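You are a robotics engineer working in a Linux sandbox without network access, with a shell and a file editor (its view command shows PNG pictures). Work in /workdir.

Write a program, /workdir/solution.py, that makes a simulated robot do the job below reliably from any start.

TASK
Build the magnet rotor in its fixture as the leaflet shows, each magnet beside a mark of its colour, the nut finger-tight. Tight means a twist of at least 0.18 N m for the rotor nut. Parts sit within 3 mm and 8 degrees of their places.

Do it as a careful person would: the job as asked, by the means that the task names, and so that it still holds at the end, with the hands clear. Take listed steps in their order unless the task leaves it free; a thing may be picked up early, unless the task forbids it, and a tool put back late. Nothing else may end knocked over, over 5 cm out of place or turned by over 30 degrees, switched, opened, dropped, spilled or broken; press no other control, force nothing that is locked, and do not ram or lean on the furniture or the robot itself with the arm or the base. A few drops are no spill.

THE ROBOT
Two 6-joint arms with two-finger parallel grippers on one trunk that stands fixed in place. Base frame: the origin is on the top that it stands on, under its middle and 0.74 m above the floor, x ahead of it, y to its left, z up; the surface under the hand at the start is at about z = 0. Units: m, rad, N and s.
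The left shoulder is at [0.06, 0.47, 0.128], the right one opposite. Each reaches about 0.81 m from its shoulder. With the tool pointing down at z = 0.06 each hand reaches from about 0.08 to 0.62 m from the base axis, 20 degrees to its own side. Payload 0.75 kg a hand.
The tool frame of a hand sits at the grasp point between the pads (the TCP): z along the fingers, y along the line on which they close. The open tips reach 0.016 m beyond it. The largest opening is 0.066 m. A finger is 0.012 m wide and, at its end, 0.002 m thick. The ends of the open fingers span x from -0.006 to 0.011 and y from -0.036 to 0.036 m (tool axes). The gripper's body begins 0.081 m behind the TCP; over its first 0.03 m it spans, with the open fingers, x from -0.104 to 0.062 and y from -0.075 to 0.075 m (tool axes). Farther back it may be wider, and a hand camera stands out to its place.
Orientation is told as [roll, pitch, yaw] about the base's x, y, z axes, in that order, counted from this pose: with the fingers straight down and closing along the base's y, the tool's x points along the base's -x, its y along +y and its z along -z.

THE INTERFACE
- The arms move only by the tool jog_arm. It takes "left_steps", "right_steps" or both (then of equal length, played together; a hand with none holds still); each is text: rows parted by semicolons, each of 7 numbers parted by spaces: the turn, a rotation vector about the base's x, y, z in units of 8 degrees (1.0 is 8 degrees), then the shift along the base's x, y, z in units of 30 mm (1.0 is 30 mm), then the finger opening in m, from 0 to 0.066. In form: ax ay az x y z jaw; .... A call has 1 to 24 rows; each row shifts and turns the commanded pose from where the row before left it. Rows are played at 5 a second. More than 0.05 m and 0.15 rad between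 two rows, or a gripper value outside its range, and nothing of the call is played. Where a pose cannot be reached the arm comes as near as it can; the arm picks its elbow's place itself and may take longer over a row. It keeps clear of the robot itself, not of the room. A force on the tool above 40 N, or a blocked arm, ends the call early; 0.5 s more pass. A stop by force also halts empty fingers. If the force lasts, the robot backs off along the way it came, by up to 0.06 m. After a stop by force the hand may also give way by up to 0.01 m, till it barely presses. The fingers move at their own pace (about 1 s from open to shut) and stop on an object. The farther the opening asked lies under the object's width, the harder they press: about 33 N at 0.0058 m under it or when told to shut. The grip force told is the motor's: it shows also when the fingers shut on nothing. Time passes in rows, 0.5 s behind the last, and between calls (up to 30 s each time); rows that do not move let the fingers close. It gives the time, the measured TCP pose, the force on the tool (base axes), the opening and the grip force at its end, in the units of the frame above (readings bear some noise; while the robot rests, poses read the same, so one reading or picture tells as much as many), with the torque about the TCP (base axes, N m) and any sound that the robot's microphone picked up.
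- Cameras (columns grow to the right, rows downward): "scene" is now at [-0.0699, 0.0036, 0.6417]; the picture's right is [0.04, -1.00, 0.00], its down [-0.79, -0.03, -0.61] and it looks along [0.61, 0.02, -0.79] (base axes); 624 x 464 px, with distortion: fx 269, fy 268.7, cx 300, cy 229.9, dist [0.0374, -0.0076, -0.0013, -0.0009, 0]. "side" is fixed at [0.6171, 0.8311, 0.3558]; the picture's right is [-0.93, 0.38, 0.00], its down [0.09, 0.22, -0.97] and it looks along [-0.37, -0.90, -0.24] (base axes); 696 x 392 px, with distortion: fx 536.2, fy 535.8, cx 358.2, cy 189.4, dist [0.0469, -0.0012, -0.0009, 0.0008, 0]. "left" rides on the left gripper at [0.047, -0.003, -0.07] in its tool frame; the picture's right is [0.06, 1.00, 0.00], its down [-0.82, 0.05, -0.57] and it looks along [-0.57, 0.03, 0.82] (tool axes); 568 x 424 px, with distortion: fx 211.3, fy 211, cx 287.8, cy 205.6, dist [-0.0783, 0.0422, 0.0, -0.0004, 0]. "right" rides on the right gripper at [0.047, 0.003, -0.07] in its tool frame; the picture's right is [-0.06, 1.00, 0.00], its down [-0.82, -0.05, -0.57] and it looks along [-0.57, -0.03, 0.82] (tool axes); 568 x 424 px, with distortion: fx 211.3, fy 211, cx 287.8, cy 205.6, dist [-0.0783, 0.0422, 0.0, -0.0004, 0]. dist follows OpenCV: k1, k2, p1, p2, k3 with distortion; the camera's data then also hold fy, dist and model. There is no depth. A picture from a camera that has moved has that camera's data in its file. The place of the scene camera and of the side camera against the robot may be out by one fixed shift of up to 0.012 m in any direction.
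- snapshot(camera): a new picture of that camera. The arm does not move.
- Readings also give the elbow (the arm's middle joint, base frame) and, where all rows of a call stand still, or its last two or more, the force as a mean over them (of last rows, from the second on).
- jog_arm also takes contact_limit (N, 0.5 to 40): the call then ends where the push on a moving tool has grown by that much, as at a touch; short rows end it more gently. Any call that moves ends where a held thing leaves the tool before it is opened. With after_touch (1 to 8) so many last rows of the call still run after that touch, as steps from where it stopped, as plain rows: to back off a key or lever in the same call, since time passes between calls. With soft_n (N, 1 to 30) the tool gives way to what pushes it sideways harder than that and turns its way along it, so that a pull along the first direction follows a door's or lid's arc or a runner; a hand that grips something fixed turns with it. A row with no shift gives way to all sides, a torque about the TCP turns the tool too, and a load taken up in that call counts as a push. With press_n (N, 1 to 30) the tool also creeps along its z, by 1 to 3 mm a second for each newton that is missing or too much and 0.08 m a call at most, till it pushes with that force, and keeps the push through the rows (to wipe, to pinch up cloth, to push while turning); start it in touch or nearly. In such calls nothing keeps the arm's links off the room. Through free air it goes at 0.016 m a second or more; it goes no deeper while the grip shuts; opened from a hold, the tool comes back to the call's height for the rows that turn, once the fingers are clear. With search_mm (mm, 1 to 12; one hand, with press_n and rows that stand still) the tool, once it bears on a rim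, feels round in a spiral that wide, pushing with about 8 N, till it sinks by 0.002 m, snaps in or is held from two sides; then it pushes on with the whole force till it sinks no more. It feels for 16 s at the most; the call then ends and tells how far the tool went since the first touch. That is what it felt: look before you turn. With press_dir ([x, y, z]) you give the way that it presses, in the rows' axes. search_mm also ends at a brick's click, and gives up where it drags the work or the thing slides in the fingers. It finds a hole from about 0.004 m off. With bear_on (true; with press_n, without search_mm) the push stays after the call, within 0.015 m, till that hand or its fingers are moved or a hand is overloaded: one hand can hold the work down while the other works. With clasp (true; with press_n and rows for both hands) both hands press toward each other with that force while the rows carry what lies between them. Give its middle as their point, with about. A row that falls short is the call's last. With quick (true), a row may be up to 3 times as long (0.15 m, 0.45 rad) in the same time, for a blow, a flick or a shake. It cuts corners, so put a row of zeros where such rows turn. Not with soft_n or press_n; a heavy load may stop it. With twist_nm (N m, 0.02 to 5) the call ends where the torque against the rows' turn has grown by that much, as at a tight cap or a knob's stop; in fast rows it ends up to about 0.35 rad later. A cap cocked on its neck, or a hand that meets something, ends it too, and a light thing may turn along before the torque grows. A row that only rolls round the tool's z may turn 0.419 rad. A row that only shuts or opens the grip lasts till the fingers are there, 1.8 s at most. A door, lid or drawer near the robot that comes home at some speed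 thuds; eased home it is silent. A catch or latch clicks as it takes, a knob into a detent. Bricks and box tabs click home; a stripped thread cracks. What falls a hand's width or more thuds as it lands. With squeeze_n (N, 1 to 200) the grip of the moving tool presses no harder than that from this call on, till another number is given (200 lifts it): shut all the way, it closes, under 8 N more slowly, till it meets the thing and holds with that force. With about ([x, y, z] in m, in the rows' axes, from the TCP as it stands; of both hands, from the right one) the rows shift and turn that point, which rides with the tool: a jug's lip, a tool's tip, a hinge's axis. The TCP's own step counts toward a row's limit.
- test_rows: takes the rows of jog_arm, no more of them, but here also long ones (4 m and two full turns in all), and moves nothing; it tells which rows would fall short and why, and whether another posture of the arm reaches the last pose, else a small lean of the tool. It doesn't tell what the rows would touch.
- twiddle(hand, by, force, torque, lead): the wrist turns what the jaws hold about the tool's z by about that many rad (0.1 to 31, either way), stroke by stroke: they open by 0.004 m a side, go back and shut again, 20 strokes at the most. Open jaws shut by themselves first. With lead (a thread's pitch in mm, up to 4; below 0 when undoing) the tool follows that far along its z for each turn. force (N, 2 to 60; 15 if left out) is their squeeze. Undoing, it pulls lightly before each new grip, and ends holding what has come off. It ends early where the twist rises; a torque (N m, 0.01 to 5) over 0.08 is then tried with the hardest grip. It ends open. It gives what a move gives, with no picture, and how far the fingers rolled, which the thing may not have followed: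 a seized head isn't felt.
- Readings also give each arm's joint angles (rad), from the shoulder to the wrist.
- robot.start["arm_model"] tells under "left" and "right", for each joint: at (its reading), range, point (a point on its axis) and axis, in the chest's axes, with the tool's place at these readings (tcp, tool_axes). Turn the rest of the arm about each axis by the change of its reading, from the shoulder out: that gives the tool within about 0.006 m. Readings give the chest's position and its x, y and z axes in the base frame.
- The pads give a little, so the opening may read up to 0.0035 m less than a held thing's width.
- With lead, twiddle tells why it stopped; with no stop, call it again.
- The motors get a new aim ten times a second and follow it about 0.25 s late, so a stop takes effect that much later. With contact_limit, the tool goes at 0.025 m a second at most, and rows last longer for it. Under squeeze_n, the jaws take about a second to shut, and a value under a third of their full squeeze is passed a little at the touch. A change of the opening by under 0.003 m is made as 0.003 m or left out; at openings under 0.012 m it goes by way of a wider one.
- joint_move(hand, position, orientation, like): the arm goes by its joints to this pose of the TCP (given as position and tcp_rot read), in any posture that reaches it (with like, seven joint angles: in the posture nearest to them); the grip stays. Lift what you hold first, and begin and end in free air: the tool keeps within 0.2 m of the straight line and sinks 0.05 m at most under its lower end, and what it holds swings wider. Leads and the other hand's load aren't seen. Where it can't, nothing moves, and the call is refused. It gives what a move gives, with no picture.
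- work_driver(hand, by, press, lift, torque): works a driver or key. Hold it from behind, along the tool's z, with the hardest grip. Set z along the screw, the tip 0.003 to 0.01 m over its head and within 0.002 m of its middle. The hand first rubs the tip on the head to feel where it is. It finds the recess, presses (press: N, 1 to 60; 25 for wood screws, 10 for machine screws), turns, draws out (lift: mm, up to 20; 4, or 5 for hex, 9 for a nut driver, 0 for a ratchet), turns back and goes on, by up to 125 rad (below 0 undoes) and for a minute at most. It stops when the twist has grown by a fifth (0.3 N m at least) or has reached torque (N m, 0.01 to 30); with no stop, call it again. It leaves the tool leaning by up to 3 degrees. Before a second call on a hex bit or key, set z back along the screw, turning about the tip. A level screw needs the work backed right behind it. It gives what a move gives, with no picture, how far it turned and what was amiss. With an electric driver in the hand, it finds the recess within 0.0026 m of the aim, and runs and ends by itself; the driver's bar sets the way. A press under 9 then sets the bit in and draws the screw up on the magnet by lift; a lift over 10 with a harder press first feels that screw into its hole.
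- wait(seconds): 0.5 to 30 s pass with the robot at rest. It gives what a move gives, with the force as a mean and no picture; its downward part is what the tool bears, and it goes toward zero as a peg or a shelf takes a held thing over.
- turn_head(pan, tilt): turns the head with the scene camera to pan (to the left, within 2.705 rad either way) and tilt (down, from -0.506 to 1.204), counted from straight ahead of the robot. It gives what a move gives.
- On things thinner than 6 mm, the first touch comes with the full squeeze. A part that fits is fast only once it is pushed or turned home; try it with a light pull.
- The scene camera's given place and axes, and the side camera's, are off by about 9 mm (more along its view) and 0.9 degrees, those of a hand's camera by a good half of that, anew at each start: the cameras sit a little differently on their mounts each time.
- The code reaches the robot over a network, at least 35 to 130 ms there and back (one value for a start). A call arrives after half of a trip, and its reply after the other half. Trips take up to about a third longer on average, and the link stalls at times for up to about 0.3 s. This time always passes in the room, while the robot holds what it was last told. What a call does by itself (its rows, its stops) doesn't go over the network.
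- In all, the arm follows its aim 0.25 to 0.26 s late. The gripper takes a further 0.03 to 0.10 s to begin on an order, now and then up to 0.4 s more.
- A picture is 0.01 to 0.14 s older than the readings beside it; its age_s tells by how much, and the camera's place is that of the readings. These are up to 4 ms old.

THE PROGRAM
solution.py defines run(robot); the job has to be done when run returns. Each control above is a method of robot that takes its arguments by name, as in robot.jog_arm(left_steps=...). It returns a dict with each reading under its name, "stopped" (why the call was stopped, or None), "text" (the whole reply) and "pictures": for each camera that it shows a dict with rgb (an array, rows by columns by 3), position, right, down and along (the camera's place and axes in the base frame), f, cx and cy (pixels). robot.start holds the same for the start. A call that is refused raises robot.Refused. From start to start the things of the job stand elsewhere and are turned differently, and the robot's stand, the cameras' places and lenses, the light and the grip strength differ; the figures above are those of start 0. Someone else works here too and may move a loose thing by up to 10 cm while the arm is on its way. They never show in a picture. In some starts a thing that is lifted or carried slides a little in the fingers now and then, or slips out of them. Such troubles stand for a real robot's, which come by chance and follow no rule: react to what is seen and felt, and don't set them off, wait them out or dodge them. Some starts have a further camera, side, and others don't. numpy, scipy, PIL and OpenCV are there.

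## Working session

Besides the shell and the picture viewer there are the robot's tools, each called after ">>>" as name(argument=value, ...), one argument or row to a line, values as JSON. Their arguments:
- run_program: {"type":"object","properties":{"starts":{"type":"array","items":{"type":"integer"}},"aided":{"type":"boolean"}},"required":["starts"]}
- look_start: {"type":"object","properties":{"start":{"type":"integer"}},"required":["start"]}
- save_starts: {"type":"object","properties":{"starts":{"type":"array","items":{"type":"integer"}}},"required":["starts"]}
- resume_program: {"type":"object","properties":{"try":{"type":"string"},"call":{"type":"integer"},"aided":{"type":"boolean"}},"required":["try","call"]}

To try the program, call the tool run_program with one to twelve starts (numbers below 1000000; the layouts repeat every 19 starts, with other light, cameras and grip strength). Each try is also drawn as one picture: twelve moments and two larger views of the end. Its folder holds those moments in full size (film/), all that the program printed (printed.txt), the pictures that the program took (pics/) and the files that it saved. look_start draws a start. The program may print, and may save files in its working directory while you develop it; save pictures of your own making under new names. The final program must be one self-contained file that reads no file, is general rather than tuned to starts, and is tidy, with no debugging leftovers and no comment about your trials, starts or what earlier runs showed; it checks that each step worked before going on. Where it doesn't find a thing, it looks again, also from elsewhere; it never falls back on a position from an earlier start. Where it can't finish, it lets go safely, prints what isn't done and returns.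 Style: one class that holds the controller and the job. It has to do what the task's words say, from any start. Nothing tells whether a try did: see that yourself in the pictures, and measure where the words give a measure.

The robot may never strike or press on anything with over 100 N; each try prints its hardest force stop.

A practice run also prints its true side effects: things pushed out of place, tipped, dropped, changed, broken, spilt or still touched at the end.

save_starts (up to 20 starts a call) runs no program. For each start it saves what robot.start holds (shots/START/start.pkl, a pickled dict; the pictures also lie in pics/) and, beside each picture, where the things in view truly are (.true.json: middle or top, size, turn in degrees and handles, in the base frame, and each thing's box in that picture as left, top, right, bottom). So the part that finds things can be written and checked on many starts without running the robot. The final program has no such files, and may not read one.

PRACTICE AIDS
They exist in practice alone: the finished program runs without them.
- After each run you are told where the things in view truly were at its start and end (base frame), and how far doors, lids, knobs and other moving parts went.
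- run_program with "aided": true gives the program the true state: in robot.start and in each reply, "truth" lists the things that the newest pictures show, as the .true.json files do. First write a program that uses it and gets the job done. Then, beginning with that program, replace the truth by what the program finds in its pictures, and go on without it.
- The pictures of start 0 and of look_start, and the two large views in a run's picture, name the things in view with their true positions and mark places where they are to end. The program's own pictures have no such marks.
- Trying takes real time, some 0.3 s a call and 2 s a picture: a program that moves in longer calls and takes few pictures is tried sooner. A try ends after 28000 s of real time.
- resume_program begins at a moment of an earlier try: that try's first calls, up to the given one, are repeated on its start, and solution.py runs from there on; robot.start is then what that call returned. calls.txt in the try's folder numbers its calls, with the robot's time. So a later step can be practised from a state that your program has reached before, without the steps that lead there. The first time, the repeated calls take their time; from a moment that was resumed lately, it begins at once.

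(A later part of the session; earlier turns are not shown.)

```bash
cd /workdir && ls && wc -l src/* && cat src/e_job.py
```

```text
b1.pkl
b1.py
b10.pkl
b10.py
b2.py
b3.py
b4.py
b5.pkl
b5.py
b6.pkl
b6.py
b7.py
b8.pkl
b8.py
b9.py
build.py
crop.py
d1.py
d10.py
d11.py
d12.py
d13.py
d14.py
d15.py
d16.py
d2.py
d3.py
d4.py
d5.py
d6.py
d7.py
d8.py
d9.py
devbase.py
devhook.py
dv.py
dx.py
e1.py
e2.py
e3.py
e4.py
ed.py
first.pkl
geo.py
held.pkl
heldmag.pkl
lint.py
log.txt
mont.py
pics
resume.py
runs
shots
sm.sh
solution.py
sr.sh
src
src_ctx6
src_ctx7
src_ctx8
src_ctx9
src_old
start0
t1.py
t10.py
t11.py
t12.py
t13.py
t14.py
t15.py
t16.py
t17.py
t18.py
t19.py
t2.py
t20.py
t21.py
t22.py
t23.py
t24.py
t25.py
t26.py
t27.py
t28.py
t29.py
t3.py
t30.py
t31.py
t32.py
t33.py
t34.py
t35.py
t36.py
t37.py
t38.py
t39.py
t4.py
t40.py
t41.py
t42.py
t43.py
t44.py
t45.py
t46.py
t47.py
t5.py
t50.py
t51.py
t52.py
t53.py
t54.py
t55.py
t56.py
t57.py
t58.py
t59.py
t6.py
t60.py
t61.py
t62.py
t7.py
t8.py
t9.py
v
   81 src/a_geom.py
  218 src/b_vision.py
  462 src/c_models.py
  101 src/c_search.py
  268 src/d_arm.py
  775 src/e_job.py
 1905 total

    def sight(self, arm, model, guess, span, cover=(), level=0.0, tilt=9 * DEG, **options):
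        """The pose of a thing that stands near a guess, tilted no more than given, or None where it does not show.

        Where its level is known, the sighting also corrects the arm's errors."""
        self.view = hide(self.look(arm), *cover)
        seen, quality = locate(self.view, model, guess, span)
        if quality < 0.5 or seen[2, 2] < np.cos(tilt) or (level is not None and abs(seen[2, 3] - level) > 0.02):
            return None
        return seen if level is None else self.learn_errors(arm, self.view, seen, level, **options)

    # ------------------------------------------------------------ knowing the table
    # Places are kept as the scene camera gives them; each arm has its own shift against that.

    def shift(self, arm):
        return self.fixture_pose(arm)[:3, 3] - self.places["fixture"]

    def overviews(self):
        """Pictures of the whole table: from the head at several angles, then from the hands."""
        for arm in self.arms:
            self.park(arm)
        for pan, tilt in ((0.0, 1.1), (0.4, 1.0), (-0.4, 1.0)):
            self.note(self.robot.turn_head(pan=pan, tilt=tilt))
            yield to_view(self.robot.snapshot(camera="scene")["pictures"]["scene"])
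        for arm in self.arms:
            side = np.sign(arm.chain.points[1, 1])
            self.glide(arm, tool_pose([0.18, side * 0.26, 0.26], -side * 0.9))
            view = self.look(arm)
            self.park(arm)
            if "fixture" in self.places:
                view.pose = pose(-self.shift(arm)) @ view.pose
            yield view

    def find_station(self):
        for view in self.overviews():
            self.leaflet = leaflet_distance(view)
            found = [peaks(likeness(view, name) * (self.leaflet > 0), 1, least)
                     for name, least in (("fixture", 0.62), ("tray", 0.25))]
            if all(found):
                self.places["fixture"], self.places["tray"] = (best[0][0] for best in found)
                for arm in self.arms:
                    arm.errors[12:14] = self.places["fixture"][:2]
                return
        raise Trouble("the fixture and the magnet tray are not in sight")

    def prospects(self, view, name, lost):
        """The likeliest places of a part on the bench. A lost one may be whatever is not accounted for."""
        if name in COLOURS:
            tray = np.vstack([slab(-0.04, 0.04, 0.052, z) for z in (0.015, 0.05)]) + self.places["tray"]
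            homes = [drum(0.035, 0.05, 0.1) + self.places["fixture"]] + [tray] * bool(self.pockets[name])
            scores = likeness(hide(view, *homes), name)
        elif lost:
            view = hide(view, *(block_points(*block) for block in self.blocks([name])))
            scores = np.maximum(likeness(view, name), 0.7 * likeness(view, "anything"))
        else:
            scores = likeness(view, name)
            for other, half in (("fixture", (0.04, 0.05)), ("tray", (0.045, 0.065)), ("stand", (0.02, 0.02))):
                if other in self.places:
                    scores *= (np.abs(CELLS - self.places[other])[..., :2] > half).any(-1)
        around = CELLS - self.places["fixture"]
        scores = scores * (self.leaflet > 0) * (norm(around) < 0.5) * (around[..., 0] < 0.34)
        for (x, y, _), radius in [((0, 0, 0), 0.06)] + [(arm.chain.points[1], 0.11) for arm in self.arms]:
            scores[np.hypot(np.maximum(CELLS[..., 0] - x, 0), CELLS[..., 1] - y) < radius] = 0
        for other, place in self.wrong:
            scores[norm(CELLS - place) < 0.02 * (other == name)] *= 0.6
        return peaks(scores, 3, 0.33)

    def survey(self, wanted):
        """Finds the loose parts anew, and goes on looking until the wanted one is among them or in the tray."""
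        names = [name for name in ("shaft", "core", "ring", "nut") if name not in self.mounted]
        names += [wanted] * (wanted in COLOURS)
        for view in self.overviews():
            sought = names + ["stand"] * ("stand" not in self.places)
            options = [self.prospects(view, name, name == wanted and self.mishaps) + [(None, 0.0)] for name in sought]
            apart = (choice for choice in product(*options)
                     if all(a is None or b is None or norm(a - b) > 0.033 for (a, _), (b, _) in combinations(choice, 2)))
            for name, (place, _) in zip(sought, max(apart, key=lambda choice: sum(score for _, score in choice))):
                self.places.pop(name, None)
                if place is not None:
                    self.places[name] = place
            if wanted in self.places or self.pockets.get(wanted):
                return
        self.wrong = []
        if wanted in COLOURS:
            self.pockets[wanted] = tray_pockets(wanted)
        raise Trouble(f"the {wanted} is not in sight")

    def blocks(self, skip):
        """The things on the table as upright blocks: x, y, half length, half width, rounding and top."""
        shapes = {"fixture": [(0, 0, 0.05, 0.06, 0.001, 0.012), (0, 0, 0, 0, 0.026, BOSS_TOP)],
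                  "tray": [(0, 0, 0.048, 0.066, 0.004, 0.007)],
                  "stand": [(0, 0, 0.03, 0.03, 0.005, 0.007), (0, 0, 0, 0, 0.024, STAND_TOP)]}
        shapes.update({name: [(0, 0, 0, 0, item.radius + 0.005, item.height)] for name, item in PARTS.items()})
        for colour in COLOURS:
            shapes["tray"] += [(x, y, 0.005, 0.011, 0.003, TRAY_TOP + POCKET) for x, y, _ in tray_pockets(colour)]
            shapes["tray"] += [(x, y, 0.005, 0.009, 0.003, 0.047) for x, y, _ in self.pockets[colour]]
        shapes["rotor"] = [(0, 0, 0, 0, norm(solid[0, :2]), PARTS[name].seat + solid[:, 2].max())
                           for name in set(self.mounted) - set(skip) for solid in PARTS[name].solids]
        places = {**self.places, "rotor": self.places["fixture"]}
        return np.array([np.r_[places[name], 0, 0, 0] + shape for name in places.keys() - skip for shape in shapes[name]])

    def clearance(self, arm, points, skip=()):
        body = [(0, 0, 0, 0, 0.045, 0.09), (-0.015, 0, 0, 0, 0.02, 0.7)]
        body += [(*other.chain.points[1, :2], 0, 0, 0.085, 0.2) for other in self.arms]
        blocks = np.vstack([body, self.blocks(skip) + np.r_[self.shift(arm), 0, 0, 0]])
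        beside = norm(np.maximum(np.abs(points[:, None, :2] - blocks[:, :2]) - blocks[:, 2:4], 0)) - blocks[:, 4]
        leaning_back = points - self.shift(arm) - points[:, 2:] * X * np.tan(LEAFLET_LEAN)
        return min(np.maximum(beside, points[:, 2:] - blocks[:, 5]).min(),
                   np.maximum(self.leaflet[cell_of(leaning_back)], points[:, 2] - 0.28).min())

    # ------------------------------------------------------------ getting about

    def comfort(self, arm, tools, opening, skip=()):
        """How good some poses of a hand are: None if out of reach, else mostly their clearance."""
        joints = [solve(arm.chain, tool) for tool in tools]
        if not all(within_reach(arm.chain, angles) for angles in joints):
            return None
        if tools[0][2, 2] > -0.8 and min(angles[4] for angles in joints) < 0.35:  # a straight wrist flips over
            return None
        room = self.clearance(arm, np.vstack([apply(tool, hand_points(opening)) for tool in tools]), skip)
        stretch = max(0.0, 1.0 - min(angles[2] for angles in joints))
        refusals = sum(norm(gap(tools[0], barred) * [1, 1, 0, 0.2, 0.2, 0.2]) < 0.04 for barred in arm.barred)
        return room, min(4 * room - 0.018, room, 0.02) - 0.001 * abs(joints[0][5]) - 0.025 * stretch - 0.1 * refusals

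    def travel(self, arm, goal, skip=()):
        """Goes up to the goal's height at least, over to it by a way that is clear, and down."""
        start = self.tool(arm)
        if start[2, 3] < goal[2, 3] - 0.005:
            self.rise(arm, goal[2, 3])
            start = self.tool(arm)
        points = hand_points(arm.jaw)
        if arm.load:
            points = np.vstack([points, *(apply(arm.held, solid) for solid in PARTS[arm.load].solids)])
        over = at_height(goal, self.highest(arm, goal, start[2, 3]))
        aside = pose([0.2, 0.5 * arm.chain.points[1, 1], max(start[2, 3], goal[2, 3])])
        back = (start[:3, 3] - goal[:3, 3]) * [1, 1, 0]
        ways = [[pose(0.08 * back / norm(back)) @ over] * int(norm(back) > 0.12)]
        ways += [[pose(0.06 * bearing(angle * DEG)) @ over] for angle in range(0, 360, 60)]
        ways += [[pose(aside[:3, 3], frame[:3, :3]) for frame in (start, goal)] + way for way in ways]
        best, room = [], -1.0
        for way in ways:
            track = [arm.joints + arm.errors[:6]]
            if all(within_reach(arm.chain, solve(arm.chain, frame)) for frame in way):
                for frame in way + [over]:
                    track += list(self.track(arm, track[-1], frame, 0.012)[1:])
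                rooms = [self.clearance(arm, apply(forward(arm.chain, joints)[0], points), skip) for joints in track]
                enough = min(0.012, rooms[0], rooms[-1]) - 0.002
                if min(rooms) > room:
                    best, room = way, min(rooms)
                if room >= enough:
                    break
        for frame in best:
            self.glide(arm, frame)
        self.glide(arm, over, pace=0.02)
        if over[2, 3] > goal[2, 3] + 0.005:
            self.glide(arm, goal, pace=0.02)

    def highest(self, arm, frame, height):
        """The greatest height up to a given one at which a pose is within reach."""
        while height > frame[2, 3] and not within_reach(arm.chain, solve(arm.chain, at_height(frame, height))):
            height -= 0.004
        return max(height, frame[2, 3])

    def rise(self, arm, height, pace=0.015, **options):
        tool = self.tool(arm)
        self.glide(arm, at_height(tool, self.highest(arm, tool, height)), pace, **options)

    def park(self, arm):
        goal = tool_pose([0.24, 0.9 * arm.chain.points[1, 1], 0.25], 0.0)
        if norm(gap(self.tool(arm), goal)[:3]) > 0.03:
            if self.leaflet is None or "fixture" not in self.places:
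                self.glide(arm, goal)
            else:
                self.travel(arm, at_height(goal, 0.19))
                self.glide(arm, goal)

    def hover(self, arm, tool):
        return at_height(tool, self.highest(arm, tool, HOVER))

    def vantage(self, arm, tool):
        """Where to look from at what lies under a pose of the tool. After each mishap it is a little elsewhere."""
        spot = self.hover(arm, pose(0.025 * bearing(2.4 * self.mishaps)) @ tool)
        usable = self.mishaps and (self.comfort(arm, [spot], OPEN) or [0])[0] > 0.008
        return spot if usable else self.hover(arm, tool)

    def take_turn(self, arm):
        """Sends the other arm out of the way. An arm's first turn starts with a far and a near look at the fixture."""
        self.park(self.arms[arm is self.arms[0]])
        if arm.knows_fixture:
            return
        arm.jaw = OPEN
        toward = heading(self.places["fixture"] - arm.chain.points[1])
        for height, yaw, least, span in ((HOVER, 0.5 * toward, 0.015, 70), (0.13, 0.0, 0.0, 15)):
            spots = (tool_pose(self.fixture_pose(arm)[:3, 3] - back * bearing(toward) + height * Z, yaw)
                     for back in np.arange(least, 0.3, 0.01))
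            spot = next(spot for spot in spots if within_reach(arm.chain, solve(arm.chain, pose(0.02 * Z) @ spot)))
            if not arm.knows_fixture or self.clearance(arm, apply(spot, hand_points(OPEN))) > 0.01:
                self.travel(arm, spot if arm.knows_fixture else self.vantage(arm, spot))
                self.sight_fixture(arm, span)
                arm.knows_fixture = True

    def load_solids(self, arm):
        return [apply(self.tool(arm) @ arm.held, solid) for solid in PARTS[arm.load].solids] if arm.load else []

    def sight_fixture(self, arm, span=25, spared=()):
        for span in (span, span + 25):
            seen = self.sight(arm, partial(rotor_edges, built=self.mounted, spared=spared), self.fixture_pose(arm), span,
                              self.load_solids(arm), known=IN_PLACE)
            if seen is not None:
                return seen
        raise Trouble(f"the {arm.side} hand does not see the fixture")

    # ------------------------------------------------------------ planning

    def seat_of(self, arm, name, slot):
        """Where a part belongs, as far as it is known without a new look."""
        return self.fixture_pose(arm) @ pose(PARTS[name].seat * Z) @ in_slot(slot)

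    def carry_height(self, name):
        """How high a part's foot is carried."""
        return {"shaft": CARRY, "red": 0.110, "blue": 0.110}.get(name, 0.143)

    def plan_mounting(self, arm, name, held, seat):
        """The best way round for a held part on its seat, as merit and pose, or None."""
        item, options = PARTS[name], []
        for angle in item.turns:
            turned = seat @ turn(angle * Z)
            tools = [at_height(turned, height) @ inverse(held) for height in (item.seat + item.stop, self.carry_height(name))]
            rating = self.comfort(arm, tools, item.width + 0.004, ("fixture", *PARTS))
            if rating and rating[0] > 0:
                options.append((rating[1], turned))
        return max(options, key=lambda option: option[0], default=None)

    def plan_grips(self, arm, name, where, leans=(0.0,), skip=()):
        """The ways in which an arm can take a part, as merit, room, and the part's pose in the hand."""
        item, options = PARTS[name], []
        for lean, yaw in product(leans, item.grips):
            held = inverse(grip_pose(item, yaw, lean))
            tool = where @ inverse(held)
            rating = self.comfort(arm, [tool, at_height(tool, max(HOVER - 0.02, tool[2, 3]))], approach_opening(item.width),
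                                  (name, *skip))
            if rating:
                askew = {"shaft": abs(yaw), "nut": 2 * abs(np.sin(3 * yaw))}.get(name, 0.0)
< truncated lines 377-592 >
...ight(arm, model, where, 10, level=None if name in COLOURS else level, doubts=item.doubts)
            if seen is None or (name in COLOURS and not shows_magnet(self.view, seen, name)):
                return None
            if name == "nut":
                seen = seen @ turn(hexagon_turn(self.view, seen) * Z)
            where = self.stand_up(seen, name, level, where if name in ("shaft", "ring") else None)
            if not last:
                self.glide(arm, pose(above * Z) @ where @ inverse(held), pace=0.003)
        return where

    def grasp(self, arm, name, where, held):
        """Sinks the open fingers around a part and shuts them on it."""
        self.sink(arm, where, held, 0.008, 0.004)
        if self.sink(arm, where, held)[2] < 0.004:
            self.grip(arm, 0.0)
        if not -0.004 < arm.width - grip_width(name, held) < 0.005 or arm.width < 0.002:
            raise Trouble(f"the fingers did not close on the {name}")
        arm.load, arm.held = name, inverse(self.tool(arm)) @ where
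        arm.held[1, 3] = held[1, 3]

    def lift(self, arm):
        self.glide(arm, pose(0.025 * Z) @ self.tool(arm), pace=0.005)
        self.check_load(arm, True)

    def stand_up(self, seen, name, level, like):
        """A sighted pose made upright and moved along the line of sight to its known level."""
        top = apply(seen, (COLLAR_TOP if name == "shaft" else PARTS[name].height) * Z)
        ray, rise = top - self.view.pose[:3, 3], top[2] - seen[2, 3]
        if name not in ("core", "shaft"):
            top = top + ray * (level + rise - top[2]) / ray[2]
        return pose(top - rise * Z) @ turn(heading((seen if like is None else like)[:3, 0]) * Z)

    def check_load(self, arm, fresh=False):
        """Checks that the part is still held, and sees how it sits in the fingers now."""
        name, item = arm.load, PARTS[arm.load]
        view, tool = self.look(arm), self.tool(arm)
        if arm.width < max(grip_width(name, arm.held) - 0.005, 0.002):
            arm.load = None
            raise Trouble(f"the {name} has slipped out of the fingers")
        if arm.held[2, 2] > -0.8:  # taken lying
            return
        before = tool @ arm.held
        if name in COLOURS:
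            doubt = np.array([0.001, 0.0004, 0.002, 0.01, 0.05, 0.01])
            seen, quality = slid_magnet(view, before, name)
            seen, outline = fit(view, item.edges, seen, doubt, (2, 1.5))
            change = np.abs(gap(np.eye(4), inverse(before) @ seen))
            slight = not fresh and (change < [0.0007, 0.0005, 0.0022, 0.04, 0.05, 0.04]).all()
            if slight or outline < fit(view, item.edges, before, 0.2 * doubt, (2, 1.5))[1] - 0.2:
                seen = before
        else:
            seen, quality = slid_part(view, tool, arm.held, name)
        if quality < 0.5:
            return
        if name == "shaft":
            angle, shown = key_turn([(view, seen)])
            seen = seen @ turn(angle * Z * (shown and abs(wrap(angle)) > 9 * DEG))
        arm.held = inverse(tool) @ seen

    def let_go(self, arm):
        tool = self.tool(arm)
        self.ease(arm)
        self.grip(arm, release_opening(arm.width))
        arm.load = None
        self.glide(arm, pose(0.012 * Z) @ tool, pace=0.004, free=False)
        self.glide(arm, at_height(tool, self.highest(arm, tool, max(HOVER, tool[2, 3] + 0.012))), pace=0.015)

    def put_down(self, arm, slot):
        """Sets the held part down on a free spot. Returns its pose there."""
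        where = self.plan_spot(arm, slot)
        self.travel(arm, pose(CARRY * Z) @ where @ inverse(arm.held))
        self.check_load(arm)
        self.settle(arm, pose(0.02 * Z) @ where, arm.held, 0.003, 0.015)
        self.check_load(arm)
        self.glide(arm, pose(0.009 * Z) @ where @ inverse(arm.held), pace=0.003)
        self.sink(arm, where, arm.held, -0.018, gain=0.2)
        where = at_height(self.tool(arm) @ arm.held, where[2, 3])
        self.remember(arm, arm.load, upright(where))
        self.let_go(arm)
        self.post = None
        return where

    def sight_seat(self, arm, name, slot):
        if slot is None:
            return self.sight_fixture(arm) @ pose(PARTS[name].seat * Z)
        return self.sight_core(arm) @ in_slot(slot)

    def sight_core(self, arm):
        """The mounted core's pose."""
        level = PARTS["core"].seat
        cover = self.load_solids(arm) + [apply(self.fixture_pose(arm), drum(0.0085, 0.098, 0.13))]
        for span in (20, 45):
            seen = self.sight(arm, partial(core_edges, filled=self.slots), self.fixture_pose(arm) @ pose(level * Z),
                              span, cover, level, known=ON_AXIS)
            if seen is not None:
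                return seen
        raise Trouble("the core does not show on the shaft")

    def mount(self, arm, slot):
        """Carries the held part to the rotor and fits it."""
        name, item = arm.load, PARTS[arm.load]
        rough = self.seat_of(arm, name, slot)
        plan = self.plan_mounting(arm, name, arm.held, rough)
        if plan is None:
            raise Trouble(f"the {name} cannot be mounted as it is held")
        way_round, seat = inverse(rough) @ plan[1], plan[1]
        self.travel(arm, at_height(seat, self.carry_height(name)) @ inverse(arm.held))
        self.post = arm, seat @ inverse(arm.held)
        if name == "shaft":
            self.check_load(arm)
        for attempt in range(8):
            self.settle(arm, pose((item.mouth + 0.013) * Z) @ seat, arm.held)
            for last in (False, True):
                self.check_load(arm)
                seat = self.sight_seat(arm, name, slot) @ way_round
                if not last:
                    self.glide(arm, pose((item.mouth + 0.008) * Z) @ seat @ inverse(arm.held), pace=0.003)
            miss = self.sink(arm, seat, arm.held, item.mouth + 0.002)
            if norm(miss[:2]) > item.aim * (1 + 0.15 * attempt):
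                continue
            rolls = np.radians([6, 12, 18] if len(item.turns) == 1 else [3])
            miss = self.sink(arm, seat, arm.held, max(item.mouth - 0.006, item.stop), rolls=rolls)
            if miss[2] < item.mouth - 0.004:
                miss = self.sink(arm, seat, arm.held, item.stop, 0.004, 0.2, 8.0, rolls)
            if miss[2] < item.enough:
                return
            self.glide(arm, pose((item.mouth + 0.013 - miss[2]) * Z) @ self.tool(arm), pace=0.005, free=False)
        raise Trouble(f"the {name} does not go in")

    def roll_range(self, arm):
        """How far back and how far on the hand can turn where it is, as clockwise angles of its last joint."""
        ends = []
        for step in (-0.1, 0.1):
            joints = arm.joints + arm.errors[:6]
            while True:
                following = joints + step * arm.chain.sense * LAST_JOINT
                points = apply(forward(arm.chain, following)[0], hand_points(0.04))
                if abs(following[5]) > 2.85 or self.clearance(arm, points, PARTS) < 0.012:
                    break
                joints = following
            ends.append(arm.chain.sense * (joints[5] - arm.errors[5]))
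        return ends

    def tighten(self, arm):
        """Runs the nut down in strokes, each with a new grip on its flats, until it takes the twist."""
        item, flat = PARTS["nut"], 60 * DEG
        held = inverse(tool_pose((0.0035 + TIPS) * Z, 0.0))
        first, last = self.roll_range(arm)
        arm.load, heights = None, []
        while len(heights) < 8 or heights[-1] < heights[-7] - 0.001:
            self.ease(arm)
            self.grip(arm, approach_opening(item.width))
            self.roll(arm, -flat * np.floor((arm.chain.sense * arm.joints[5] - first) / flat + 0.1))
            seen, height = self.sight_fitted(arm, "nut", None)
            if seen is None:
                raise Trouble("the nut does not show on the shaft")
            heights.append(height)
            askew, seated = wrap(gap(seen, self.tool(arm) @ held)[5], flat), height < HOME
            if seated and abs(askew) > 7 * DEG:
                self.roll(arm, askew)
            nut = pose(seen[:3, 3]) @ turn(heading((self.tool(arm) @ held)[:3, 0]) * Z)
            for _ in range(8):
                miss = gap(self.tool(arm) @ held, nut)[:3]
                if norm(miss * [1, 1, 0.6]) < 0.001:
                    break
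                self.nudge(arm, held, np.r_[np.clip(0.6 * miss, -0.002, 0.002), 0, 0, 0])
            self.grip(arm, 0.0)
            if arm.width > item.width - 0.004:
                met = not self.roll(arm, last - arm.chain.sense * arm.joints[5], twist_nm=0.2)
                if met and seated and self.twist_nut(arm) > TIGHT:
                    self.tight = True
                    self.centre_rotor(arm)
                    return
        raise Trouble("the nut does not run down")

    def twist_nut(self, arm):
        """Twists the nut hard, but not so hard that it forces the fingers apart. Returns a twist read twice."""
        width, twists = arm.width, [0.0, 0.0]
        while len(twists) < 20 and twists[-1] < 1.5 * TIGHT and arm.width < width + 0.0005:
            self.roll(arm, 0.02)
            twists.append(arm.twist)
        return sorted(twists)[-2]

    def centre_rotor(self, arm):
        """Tightening has turned the rotor to the end of its key's play. This takes it back to the middle."""
        start = arm.joints[5]
        for _ in range(16):
            if abs(arm.joints[5] - start) > KEY_PLAY or arm.twist < -0.15:
                return
            self.roll(arm, -0.015)

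    # ------------------------------------------------------------ checking

    def sight_fitted(self, arm, name, slot):
        """The pose of a part on the rotor and its height over its seat, both None where it does not show there."""
        if slot is None:
            rotor = self.sight_fixture(arm, spared=[name])
            seen = fit_on_shaft(self.view, rotor, name)
            return seen, None if seen is None else (inverse(rotor) @ seen)[2, 3] - PARTS[name].seat
        seat = self.sight_core(arm) @ in_slot(slot)
        height = magnet_height(self.view, seat, name)
        return None if height is None else seat @ pose(height * Z), height

    def inspect(self, name, slot):
        """Looks for a part from where a hand last brought it over the rotor, then from either side of that."""
        arm, tool = self.post
        self.take_turn(arm)
        self.grip(arm, OPEN)
        for aside in (0.0, 0.7, -0.7):
            spot = self.hover(arm, tool @ turn(aside * Z))
            if aside and (self.comfort(arm, [spot], OPEN) or [0])[0] < 0.005:
                continue
            if norm(gap(self.tool(arm), spot) * [1, 1, 1, 0, 0, 0.1]) > 0.025:
                self.travel(arm, spot)
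            seen, height = self.sight_fitted(arm, name, slot)
            if seen is not None:
                return seen, height
        return None, None

    def regrip(self, name, where):
        """Takes hold again of a part that sits on the rotor."""
        arm, item = self.post[0], PARTS[name]
        held = min((inverse(grip_pose(item, yaw, 0.0)) for yaw in item.grips),
                   key=lambda grip: norm(gap(self.post[1], where @ inverse(grip))[3:]))
        self.grip(arm, release_opening(item.width))
        self.settle(arm, pose(0.025 * Z) @ upright(where), held)
        self.misled = True  # until the fingers bear the sighting out
        self.grasp(arm, name, upright(where), held)
        self.misled = False
        return arm

    # ------------------------------------------------------------ the job

    def fetch(self, name, slot):
        """Gets a part into a hand that can mount it, by way of the table if need be."""
        for _ in range(4):
            if slot is None or (name not in self.places and (self.mishaps or not self.pockets[name])):
                self.survey(name)
            arm = self.pick_loose(name, slot) if name in self.places else self.pick_magnet(name, slot)
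            if arm:
                return arm
            for arm in self.arms:
                if arm.load:
                    self.put_down(arm, slot)
        raise Trouble(f"the {name} cannot be held so that it can be mounted")

    def free_hands(self, slot):
        """Lifts the hands clear, and stands a part that is still held on the table."""
        for arm in self.arms:
            if not arm.jaw and not arm.load:
                self.let_go(arm)
            if self.tool(arm)[2, 3] < HOVER - 0.015 or arm.load or arm.adrift:
                self.rise(arm, HOVER + 0.025, 0.008, free=False)
            if arm.adrift:
                self.renew_aim(arm)
            if arm.load:
                self.put_down(arm, slot)

    def advance(self, name, slot):
        """Does what a part needs next, from wherever it is now. Returns True once it is seen to be home."""
        self.free_hands(slot)
        seen, height = self.inspect(name, slot) if self.post and not self.misled else (None, None)
        self.misled = False
        if seen is None:
            arm = self.fetch(name, slot)
            self.mount(arm, slot)
        elif height < (HOME if slot is None else 0.008) and (self.tight or name != "nut"):
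            self.mounted.append(name)
            self.slots += [slot] * (slot is not None)
            self.post, self.mishaps = None, 0
            return True
        else:
            arm = self.regrip(name, seen)
            if name != "nut":
                raise Trouble(f"the {name} did not go home")
        if name == "nut":
            self.tighten(arm)
        self.let_go(arm)
        return False

    def get_ready(self):
        for arm in self.arms:
            self.park(arm)
            self.calibrate_camera(arm)
        self.find_station()
        return True

    def withdraw(self):
        self.free_hands(None)
        for arm in self.arms:
            self.park(arm)
        return True

    def persist(self, tries, action, *arguments):
        """Repeats an action until it reports success. Returns whether it did."""
        for _ in range(tries):
            try:
                if action(*arguments):
                    return True
            except (Trouble, self.robot.Refused) as trouble:
                print(f"Trouble: {trouble}")
                self.mishaps += 1
        return False

    def build(self):
        if self.persist(3, self.get_ready):
            for name, slot in STEPS:
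                if not self.persist(12, self.advance, name, slot):
                    break
        if not self.persist(4, self.withdraw):
            print("Not done: drawing the hands back.")
        left = [name + " magnet" * (name in COLOURS) for name, _ in STEPS[len(self.mounted):]]
        print(f"Not done: fitting the {', '.join(left)}." if left else "The rotor is built and its nut is tight.")


def run(robot):
    RotorBuilder(robot).build()
```

```bash
cd /workdir && sed -n 215,460p src/e_job.py
```

```text
    def seat_of(self, arm, name, slot):
        """Where a part belongs, as far as it is known without a new look."""
        return self.fixture_pose(arm) @ pose(PARTS[name].seat * Z) @ in_slot(slot)

    def carry_height(self, name):
        """How high a part's foot is carried."""
        return {"shaft": CARRY, "red": 0.110, "blue": 0.110}.get(name, 0.143)

    def plan_mounting(self, arm, name, held, seat):
        """The best way round for a held part on its seat, as merit and pose, or None."""
        item, options = PARTS[name], []
        for angle in item.turns:
            turned = seat @ turn(angle * Z)
            tools = [at_height(turned, height) @ inverse(held) for height in (item.seat + item.stop, self.carry_height(name))]
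            rating = self.comfort(arm, tools, item.width + 0.004, ("fixture", *PARTS))
            if rating and rating[0] > 0:
                options.append((rating[1], turned))
        return max(options, key=lambda option: option[0], default=None)

    def plan_grips(self, arm, name, where, leans=(0.0,), skip=()):
        """The ways in which an arm can take a part, as merit, room, and the part's pose in the hand."""
        item, options = PARTS[name], []
        for lean, yaw in product(leans, item.grips):
            held = inverse(grip_pose(item, yaw, lean))
            tool = where @ inverse(held)
            rating = self.comfort(arm, [tool, at_height(tool, max(HOVER - 0.02, tool[2, 3]))], approach_opening(item.width),
                                  (name, *skip))
            if rating:
                askew = {"shaft": abs(yaw), "nut": 2 * abs(np.sin(3 * yaw))}.get(name, 0.0)
                options.append((rating[1] - 0.015 * abs(lean) - 0.004 * askew, rating[0], held))
        return sorted(options, key=lambda option: -option[0])

    def plan_direct(self, arm, name, where, slot, skip=()):
        """The best grip with which an arm can both take a part and mount it, as merit and pose, or None."""
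        options, seat = [], self.seat_of(arm, name, slot)
        for merit, room, held in self.plan_grips(arm, name, where, skip=skip):
            key_in_view = name != "shaft" or held[0, 0] < -0.7
            mounting = room > 0.002 and key_in_view and self.plan_mounting(arm, name, held, seat)
            if mounting:
                options.append((merit + mounting[0], held))
            if len(PARTS[name].turns) > 2:
                break
        return max(options, key=lambda option: option[0], default=None)

    def plan_pick(self, name, place, yaw, slot, arms, skip=()):
        """The arm and the grip for a part, and whether that arm can go on to mount it."""
        wheres = [(arm, pose(place + self.shift(arm)) @ turn(yaw * Z)) for arm in arms]
        direct = [(plan, arm) for arm, where in wheres for plan in [self.plan_direct(arm, name, where, slot, skip)] if plan]
        if direct:
            (_, held), arm = max(direct, key=lambda option: option[0][0])
            return arm, held, True
        others = [(option, arm) for arm, where in wheres
                  for option in self.plan_grips(arm, name, where, (0.0, 0.3, -0.3, 0.55, -0.55), skip)[:1]]
        if not others:
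            self.wrong.append((name, self.places.pop(name, place)))
            raise Trouble(f"the {name} is out of reach")
        (_, _, held), arm = max(others, key=lambda option: option[0][0])
        return arm, held, False

    def plan_rescue(self, arm, name, ends):
        """How to take a lying part, of which any of some ends may become the top: its pose, and the grip's place,
        yaw and lean. A leaning grip can stand it up; one from above can only move it. None if there is no grip."""
        fall, options = FALLS[name], []
        ways = [(fall.pinch, 0.0, fall.lean), (fall.pinch, 0.0, 0.0), (fall.pinch, np.pi, 0.0)]
        for where, way in product(ends, ways + [(0.02, np.pi / 2, 0.0)] * (name in COLOURS)):
            held = fallen_grip(name, where, *way)
            tools = [pose(height * Z) @ where @ inverse(held) for height in (0.003, 0.06, 0.11)]
            rating = self.comfort(arm, tools, grip_width(name, held) + 0.012, (name,))
            if rating and rating[0] > (0.004 if way[2] else -0.005) and rating[1] > -0.07:
                options.append((rating[1] + way[2], where, way))
        return max(options, key=lambda option: option[0])[1:] if options else None

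    def plan_spot(self, arm, slot):
        """A free spot for the held part, if possible one where an arm can take it to mount it, or to stand it up."""
        name, now, rest = arm.load, self.tool(arm) @ arm.held, resting(arm.load, arm.held)
        middle, radius = self.places["fixture"], norm(apply(rest, np.vstack(PARTS[name].solids))[:, :2]).max()
        spots = [np.array([x, y, 0.0]) for x in np.arange(0.06, 0.46, 0.02) for y in np.arange(-0.36, 0.37, 0.02)]
        rooms = [self.clearance(arm, (spot + self.shift(arm))[None] + 0.003 * Z, (name,)) - radius for spot in spots]
        spans = [max(norm((spot - other.chain.points[1])[:2]) for other in (arm, self.nearest_arm())) for spot in spots]
        order = np.argsort([-min(room, 0.05) + 0.1 * norm(spot - middle) + 0.5 * max(span - 0.49, 0)
                            for spot, room, span in zip(spots, rooms, spans)])

        def handy(where):
            if rest[2, 2] < 0.5:
                plan = self.plan_rescue(arm, name, [where])
                return plan and plan[1][2]
            return any(self.plan_direct(other, name, pose(self.shift(other) - self.shift(arm)) @ where, slot)
                       for other in self.arms)

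        usable = []
        for spot in (spots[index] for index in order if rooms[index] > 0.015 and spans[index] < 0.55):
            for yaw in np.radians([0, 60, -60, 120, -120, 180]):
                where = pose(spot + self.shift(arm)) @ turn((heading(now[:3, 0]) + yaw) * Z) @ rest
                tools = [pose(height * Z) @ where @ inverse(arm.held) for height in (0.0, CARRY)]
                rating = self.comfort(arm, tools, approach_opening(grip_width(name, arm.held)), (name,))
                if rating and rating[0] > 0.008 and rating[1] > -0.05:
                    usable.append(where)
                    if handy(where):
                        return where
        if not usable:
            raise Trouble(f"there is no free spot for the {name}")
        return usable[0]

    def nearest_arm(self):
        return min(self.arms, key=lambda arm: norm(arm.chain.points[1] - self.places["fixture"]))

    # ------------------------------------------------------------ handling

    def find_key(self, arm, where):
        """Looks at the standing shaft from several sides. Returns its pose and whether its key showed."""
        tools = [tool_pose(where[:3, 3] + 0.095 * Z, yaw) for yaw in np.radians(np.arange(0, 360, 30))]
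        tools = [tool for tool in tools if (self.comfort(arm, [tool], OPEN, ("shaft",)) or [0])[0] > 0.008]
        tools.sort(key=lambda tool: solve(arm.chain, tool)[5] * -np.sign(arm.joints[5] + 1e-9))
        self.settle(arm, pose(where[:3, 3] + 0.095 * Z, self.tool(arm)[:3, :3]), np.eye(4), 0.004, 0.02)
        sightings = []
        for tool in tools:
            self.glide(arm, pose(where[:3, 3] + 0.095 * Z, tool[:3, :3]))
            seen = self.sight(arm, shaft_edges, pose(where[:3, 3]), 10, level=where[2, 3], doubts=PARTS["shaft"].doubts)
            if seen is None:
                raise Trouble("the shaft is no longer where it was")
            where = pose(seen[:3, 3])
            sightings.append((self.view, where @ swing(Z, seen[:3, 2])))
        angle, shown = key_turn(sightings)
        return where @ turn(angle * Z), shown

    def sight_part(self, arm, name, guess):
        """The pose of a part that stands on the table near a guess, turned as the part is, or None."""
        item, span = PARTS[name], 40
        if name in COLOURS:
            view = self.look(arm)
            fits = [locate(view, item.edges, guess @ turn(angle * Z), span) for angle in np.radians(range(0, 180, 20))]
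            best = np.argmax([quality + 0.1 * (index == 0) for index, (_, quality) in enumerate(fits)])
            seen = self.sight(arm, item.edges, fits[best][0], 4, level=None)
            found = seen is not None and shows_magnet(self.view, seen, name)
            return self.stand_up(seen, name, 0.0, None) if found else None
        if name == "core":
            view = self.look(arm)
            guess = slide(view, core_rims, guess, span)
            guess, span = fit(view, core_rims, guess, [0.015] * 3 + [0.03, 0.03, 1e-4], (6, 4, 2))[0], 4
            guess = guess @ turn(best_turn([(view, guess)], core_edges, 120 * DEG)[0] * Z)
        seen = self.sight(arm, item.edges, guess, span, doubts=item.doubts)
        if seen is not None and name == "core":
            seen = max((seen @ turn(third * 120 * DEG * Z) for third in range(3)),
                       key=lambda frame: support(self.view, frame, keyway_edges))
        if seen is not None and name == "nut":
            seen = seen @ turn(hexagon_turn(self.view, seen) * Z)
        return seen

    def pick_loose(self, name, slot):
        """Takes a part from the table, or only stands it up. Returns the arm if that can mount the part."""
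        for _ in range(3):
            place, yaw = self.places[name], self.yaws.get(name, 0.0)
            arm, held, _ = self.plan_pick(name, place, yaw, slot, self.arms)
            self.take_turn(arm)
            guess = pose(place + self.shift(arm)) @ turn(yaw * Z)
            arm.jaw = OPEN
            self.wrong.append((name, self.places.pop(name)))  # until it shows there
            self.travel(arm, self.vantage(arm, guess @ inverse(held)))
            where, fallen = self.sight_part(arm, name, guess), None
            if name in COLOURS or (name in FALLS and where is None):
                fallen = find_fallen(self.view, name, guess[:3, 3])
            if where is None and fallen is None:
                raise Trouble(f"the {name} is not where it seemed to be")
            self.wrong.pop()
            if fallen is not None:
                self.rescue(arm, name, fallen, slot)
                return None
            self.remember(arm, name, where)
            if norm(self.places[name] - place) < 0.025 and (slot is None or abs(wrap(self.yaws[name] - yaw, np.pi)) < 0.3):
                break
        where, sure = self.find_key(arm, where) if name == "shaft" else (upright(where), True)
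        _, held, direct = self.plan_pick(name, self.places[name], heading(where[:3, 0]), slot, [arm])
        del self.places[name]
        where = self.close_in(arm, name, where, held)
        if where is None:
            raise Trouble(f"the {name} is no longer where it was")
        self.grasp(arm, name, where, held)
        self.lift(arm)
        return arm if direct and sure else None

    def pick_magnet(self, colour, slot):
        """Takes the next magnet of a colour from the tray. Returns the arm if that can mount the magnet."""
        pockets = self.pockets[colour]
        arm, held, direct = self.plan_pick(colour, self.places["tray"] + pockets[0], 0.0, slot, self.arms, ("tray",))
        self.take_turn(arm)
        tray = pose(self.places["tray"] + self.shift(arm))
        arm.jaw = OPEN
        self.travel(arm, self.vantage(arm, tray @ pose(pockets[0]) @ inverse(held)))
        tray = self.sight(arm, tray_edges, tray, 30, doubts=(0.002, 0.7 * DEG))
        if tray is None:
            raise Trouble("the magnet tray does not show")
        self.places["tray"] = tray[:3, 3] * [1, 1, 0] - self.shift(arm)
        where = self.close_in(arm, colour, at_height(upright(tray) @ pose(pockets[0]), TRAY_TOP), held, TRAY_TOP)
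        if where is not None:
            self.grasp(arm, colour, where, held)
            self.lift(arm)
            self.rise(arm, CARRY + 0.045)  # from lower down it might drop back in
        pockets.pop(0)
        if where is None:
            raise Trouble(f"a pocket for the {colour} magnets is empty")
        return arm if direct else None

    def rescue(self, arm, name, where, slot):
        """Stands a fallen part up again. Where it lies badly for that, it is first laid down elsewhere."""
        either_end = name != "shaft"
        for _ in range(4):
            plan = self.plan_rescue(arm, name, [where] + [end_for_end(name, where)] * either_end)
            if plan is None:
                break
            where, way = plan
            held, leaning = fallen_grip(name, where, *way), way[2] > 0
            arm.jaw = min(grip_width(name, held) + 0.012, OPEN)
            self.travel(arm, self.hover(arm, where @ inverse(held)))
            for above in (0.06, 0.04):
                self.settle(arm, pose(above * Z) @ where, held, pace=0.02)
                self.view = self.look(arm)
                where, quality = refind_fallen(self.view, name, where)
                if quality < 0.45:
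                    raise Trouble(f"the fallen {name} is no longer where it was")
                held = fallen_grip(name, where, *way)
            if name == "core" and leaning and not shows_marks(self.view, where):
                where, either_end = end_for_end(name, where), False
                continue
            self.grasp(arm, name, where, held)
            self.lift(arm)
            where = self.put_down(arm, slot)
            if leaning:
                return
        self.wrong.append((name, where[:3, 3] * [1, 1, 0] - self.shift(arm)))
        raise Trouble(f"the fallen {name} cannot be stood up")

    def remember(self, arm, name, where):
        self.places[name], self.yaws[name] = where[:3, 3] * [1, 1, 0] - self.shift(arm), heading(where[:3, 0])

    def close_in(self, arm, name, where, held, level=0.0):
        """Brings the open fingers just over a standing part by sight. Returns its pose, or None if it is gone."""
        item = PARTS[name]
        above = 0.004 if name == "shaft" else item.height - item.tips + 0.006
        if name != "shaft":
            self.travel(arm, self.hover(arm, where @ inverse(held)))
        arm.jaw = approach_opening(item.width)
        self.settle(arm, pose((above + 0.01) * Z) @ where, held, pace=0.02)
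        model = partial(item.edges, covered=POCKET * (level > 0)) if name in COLOURS else item.edges
        for last in (False, True):
            seen = self.sight(arm, model, where, 10, level=None if name in COLOURS else level, doubts=item.doubts)
            if seen is None or (name in COLOURS and not shows_magnet(self.view, seen, name)):
```

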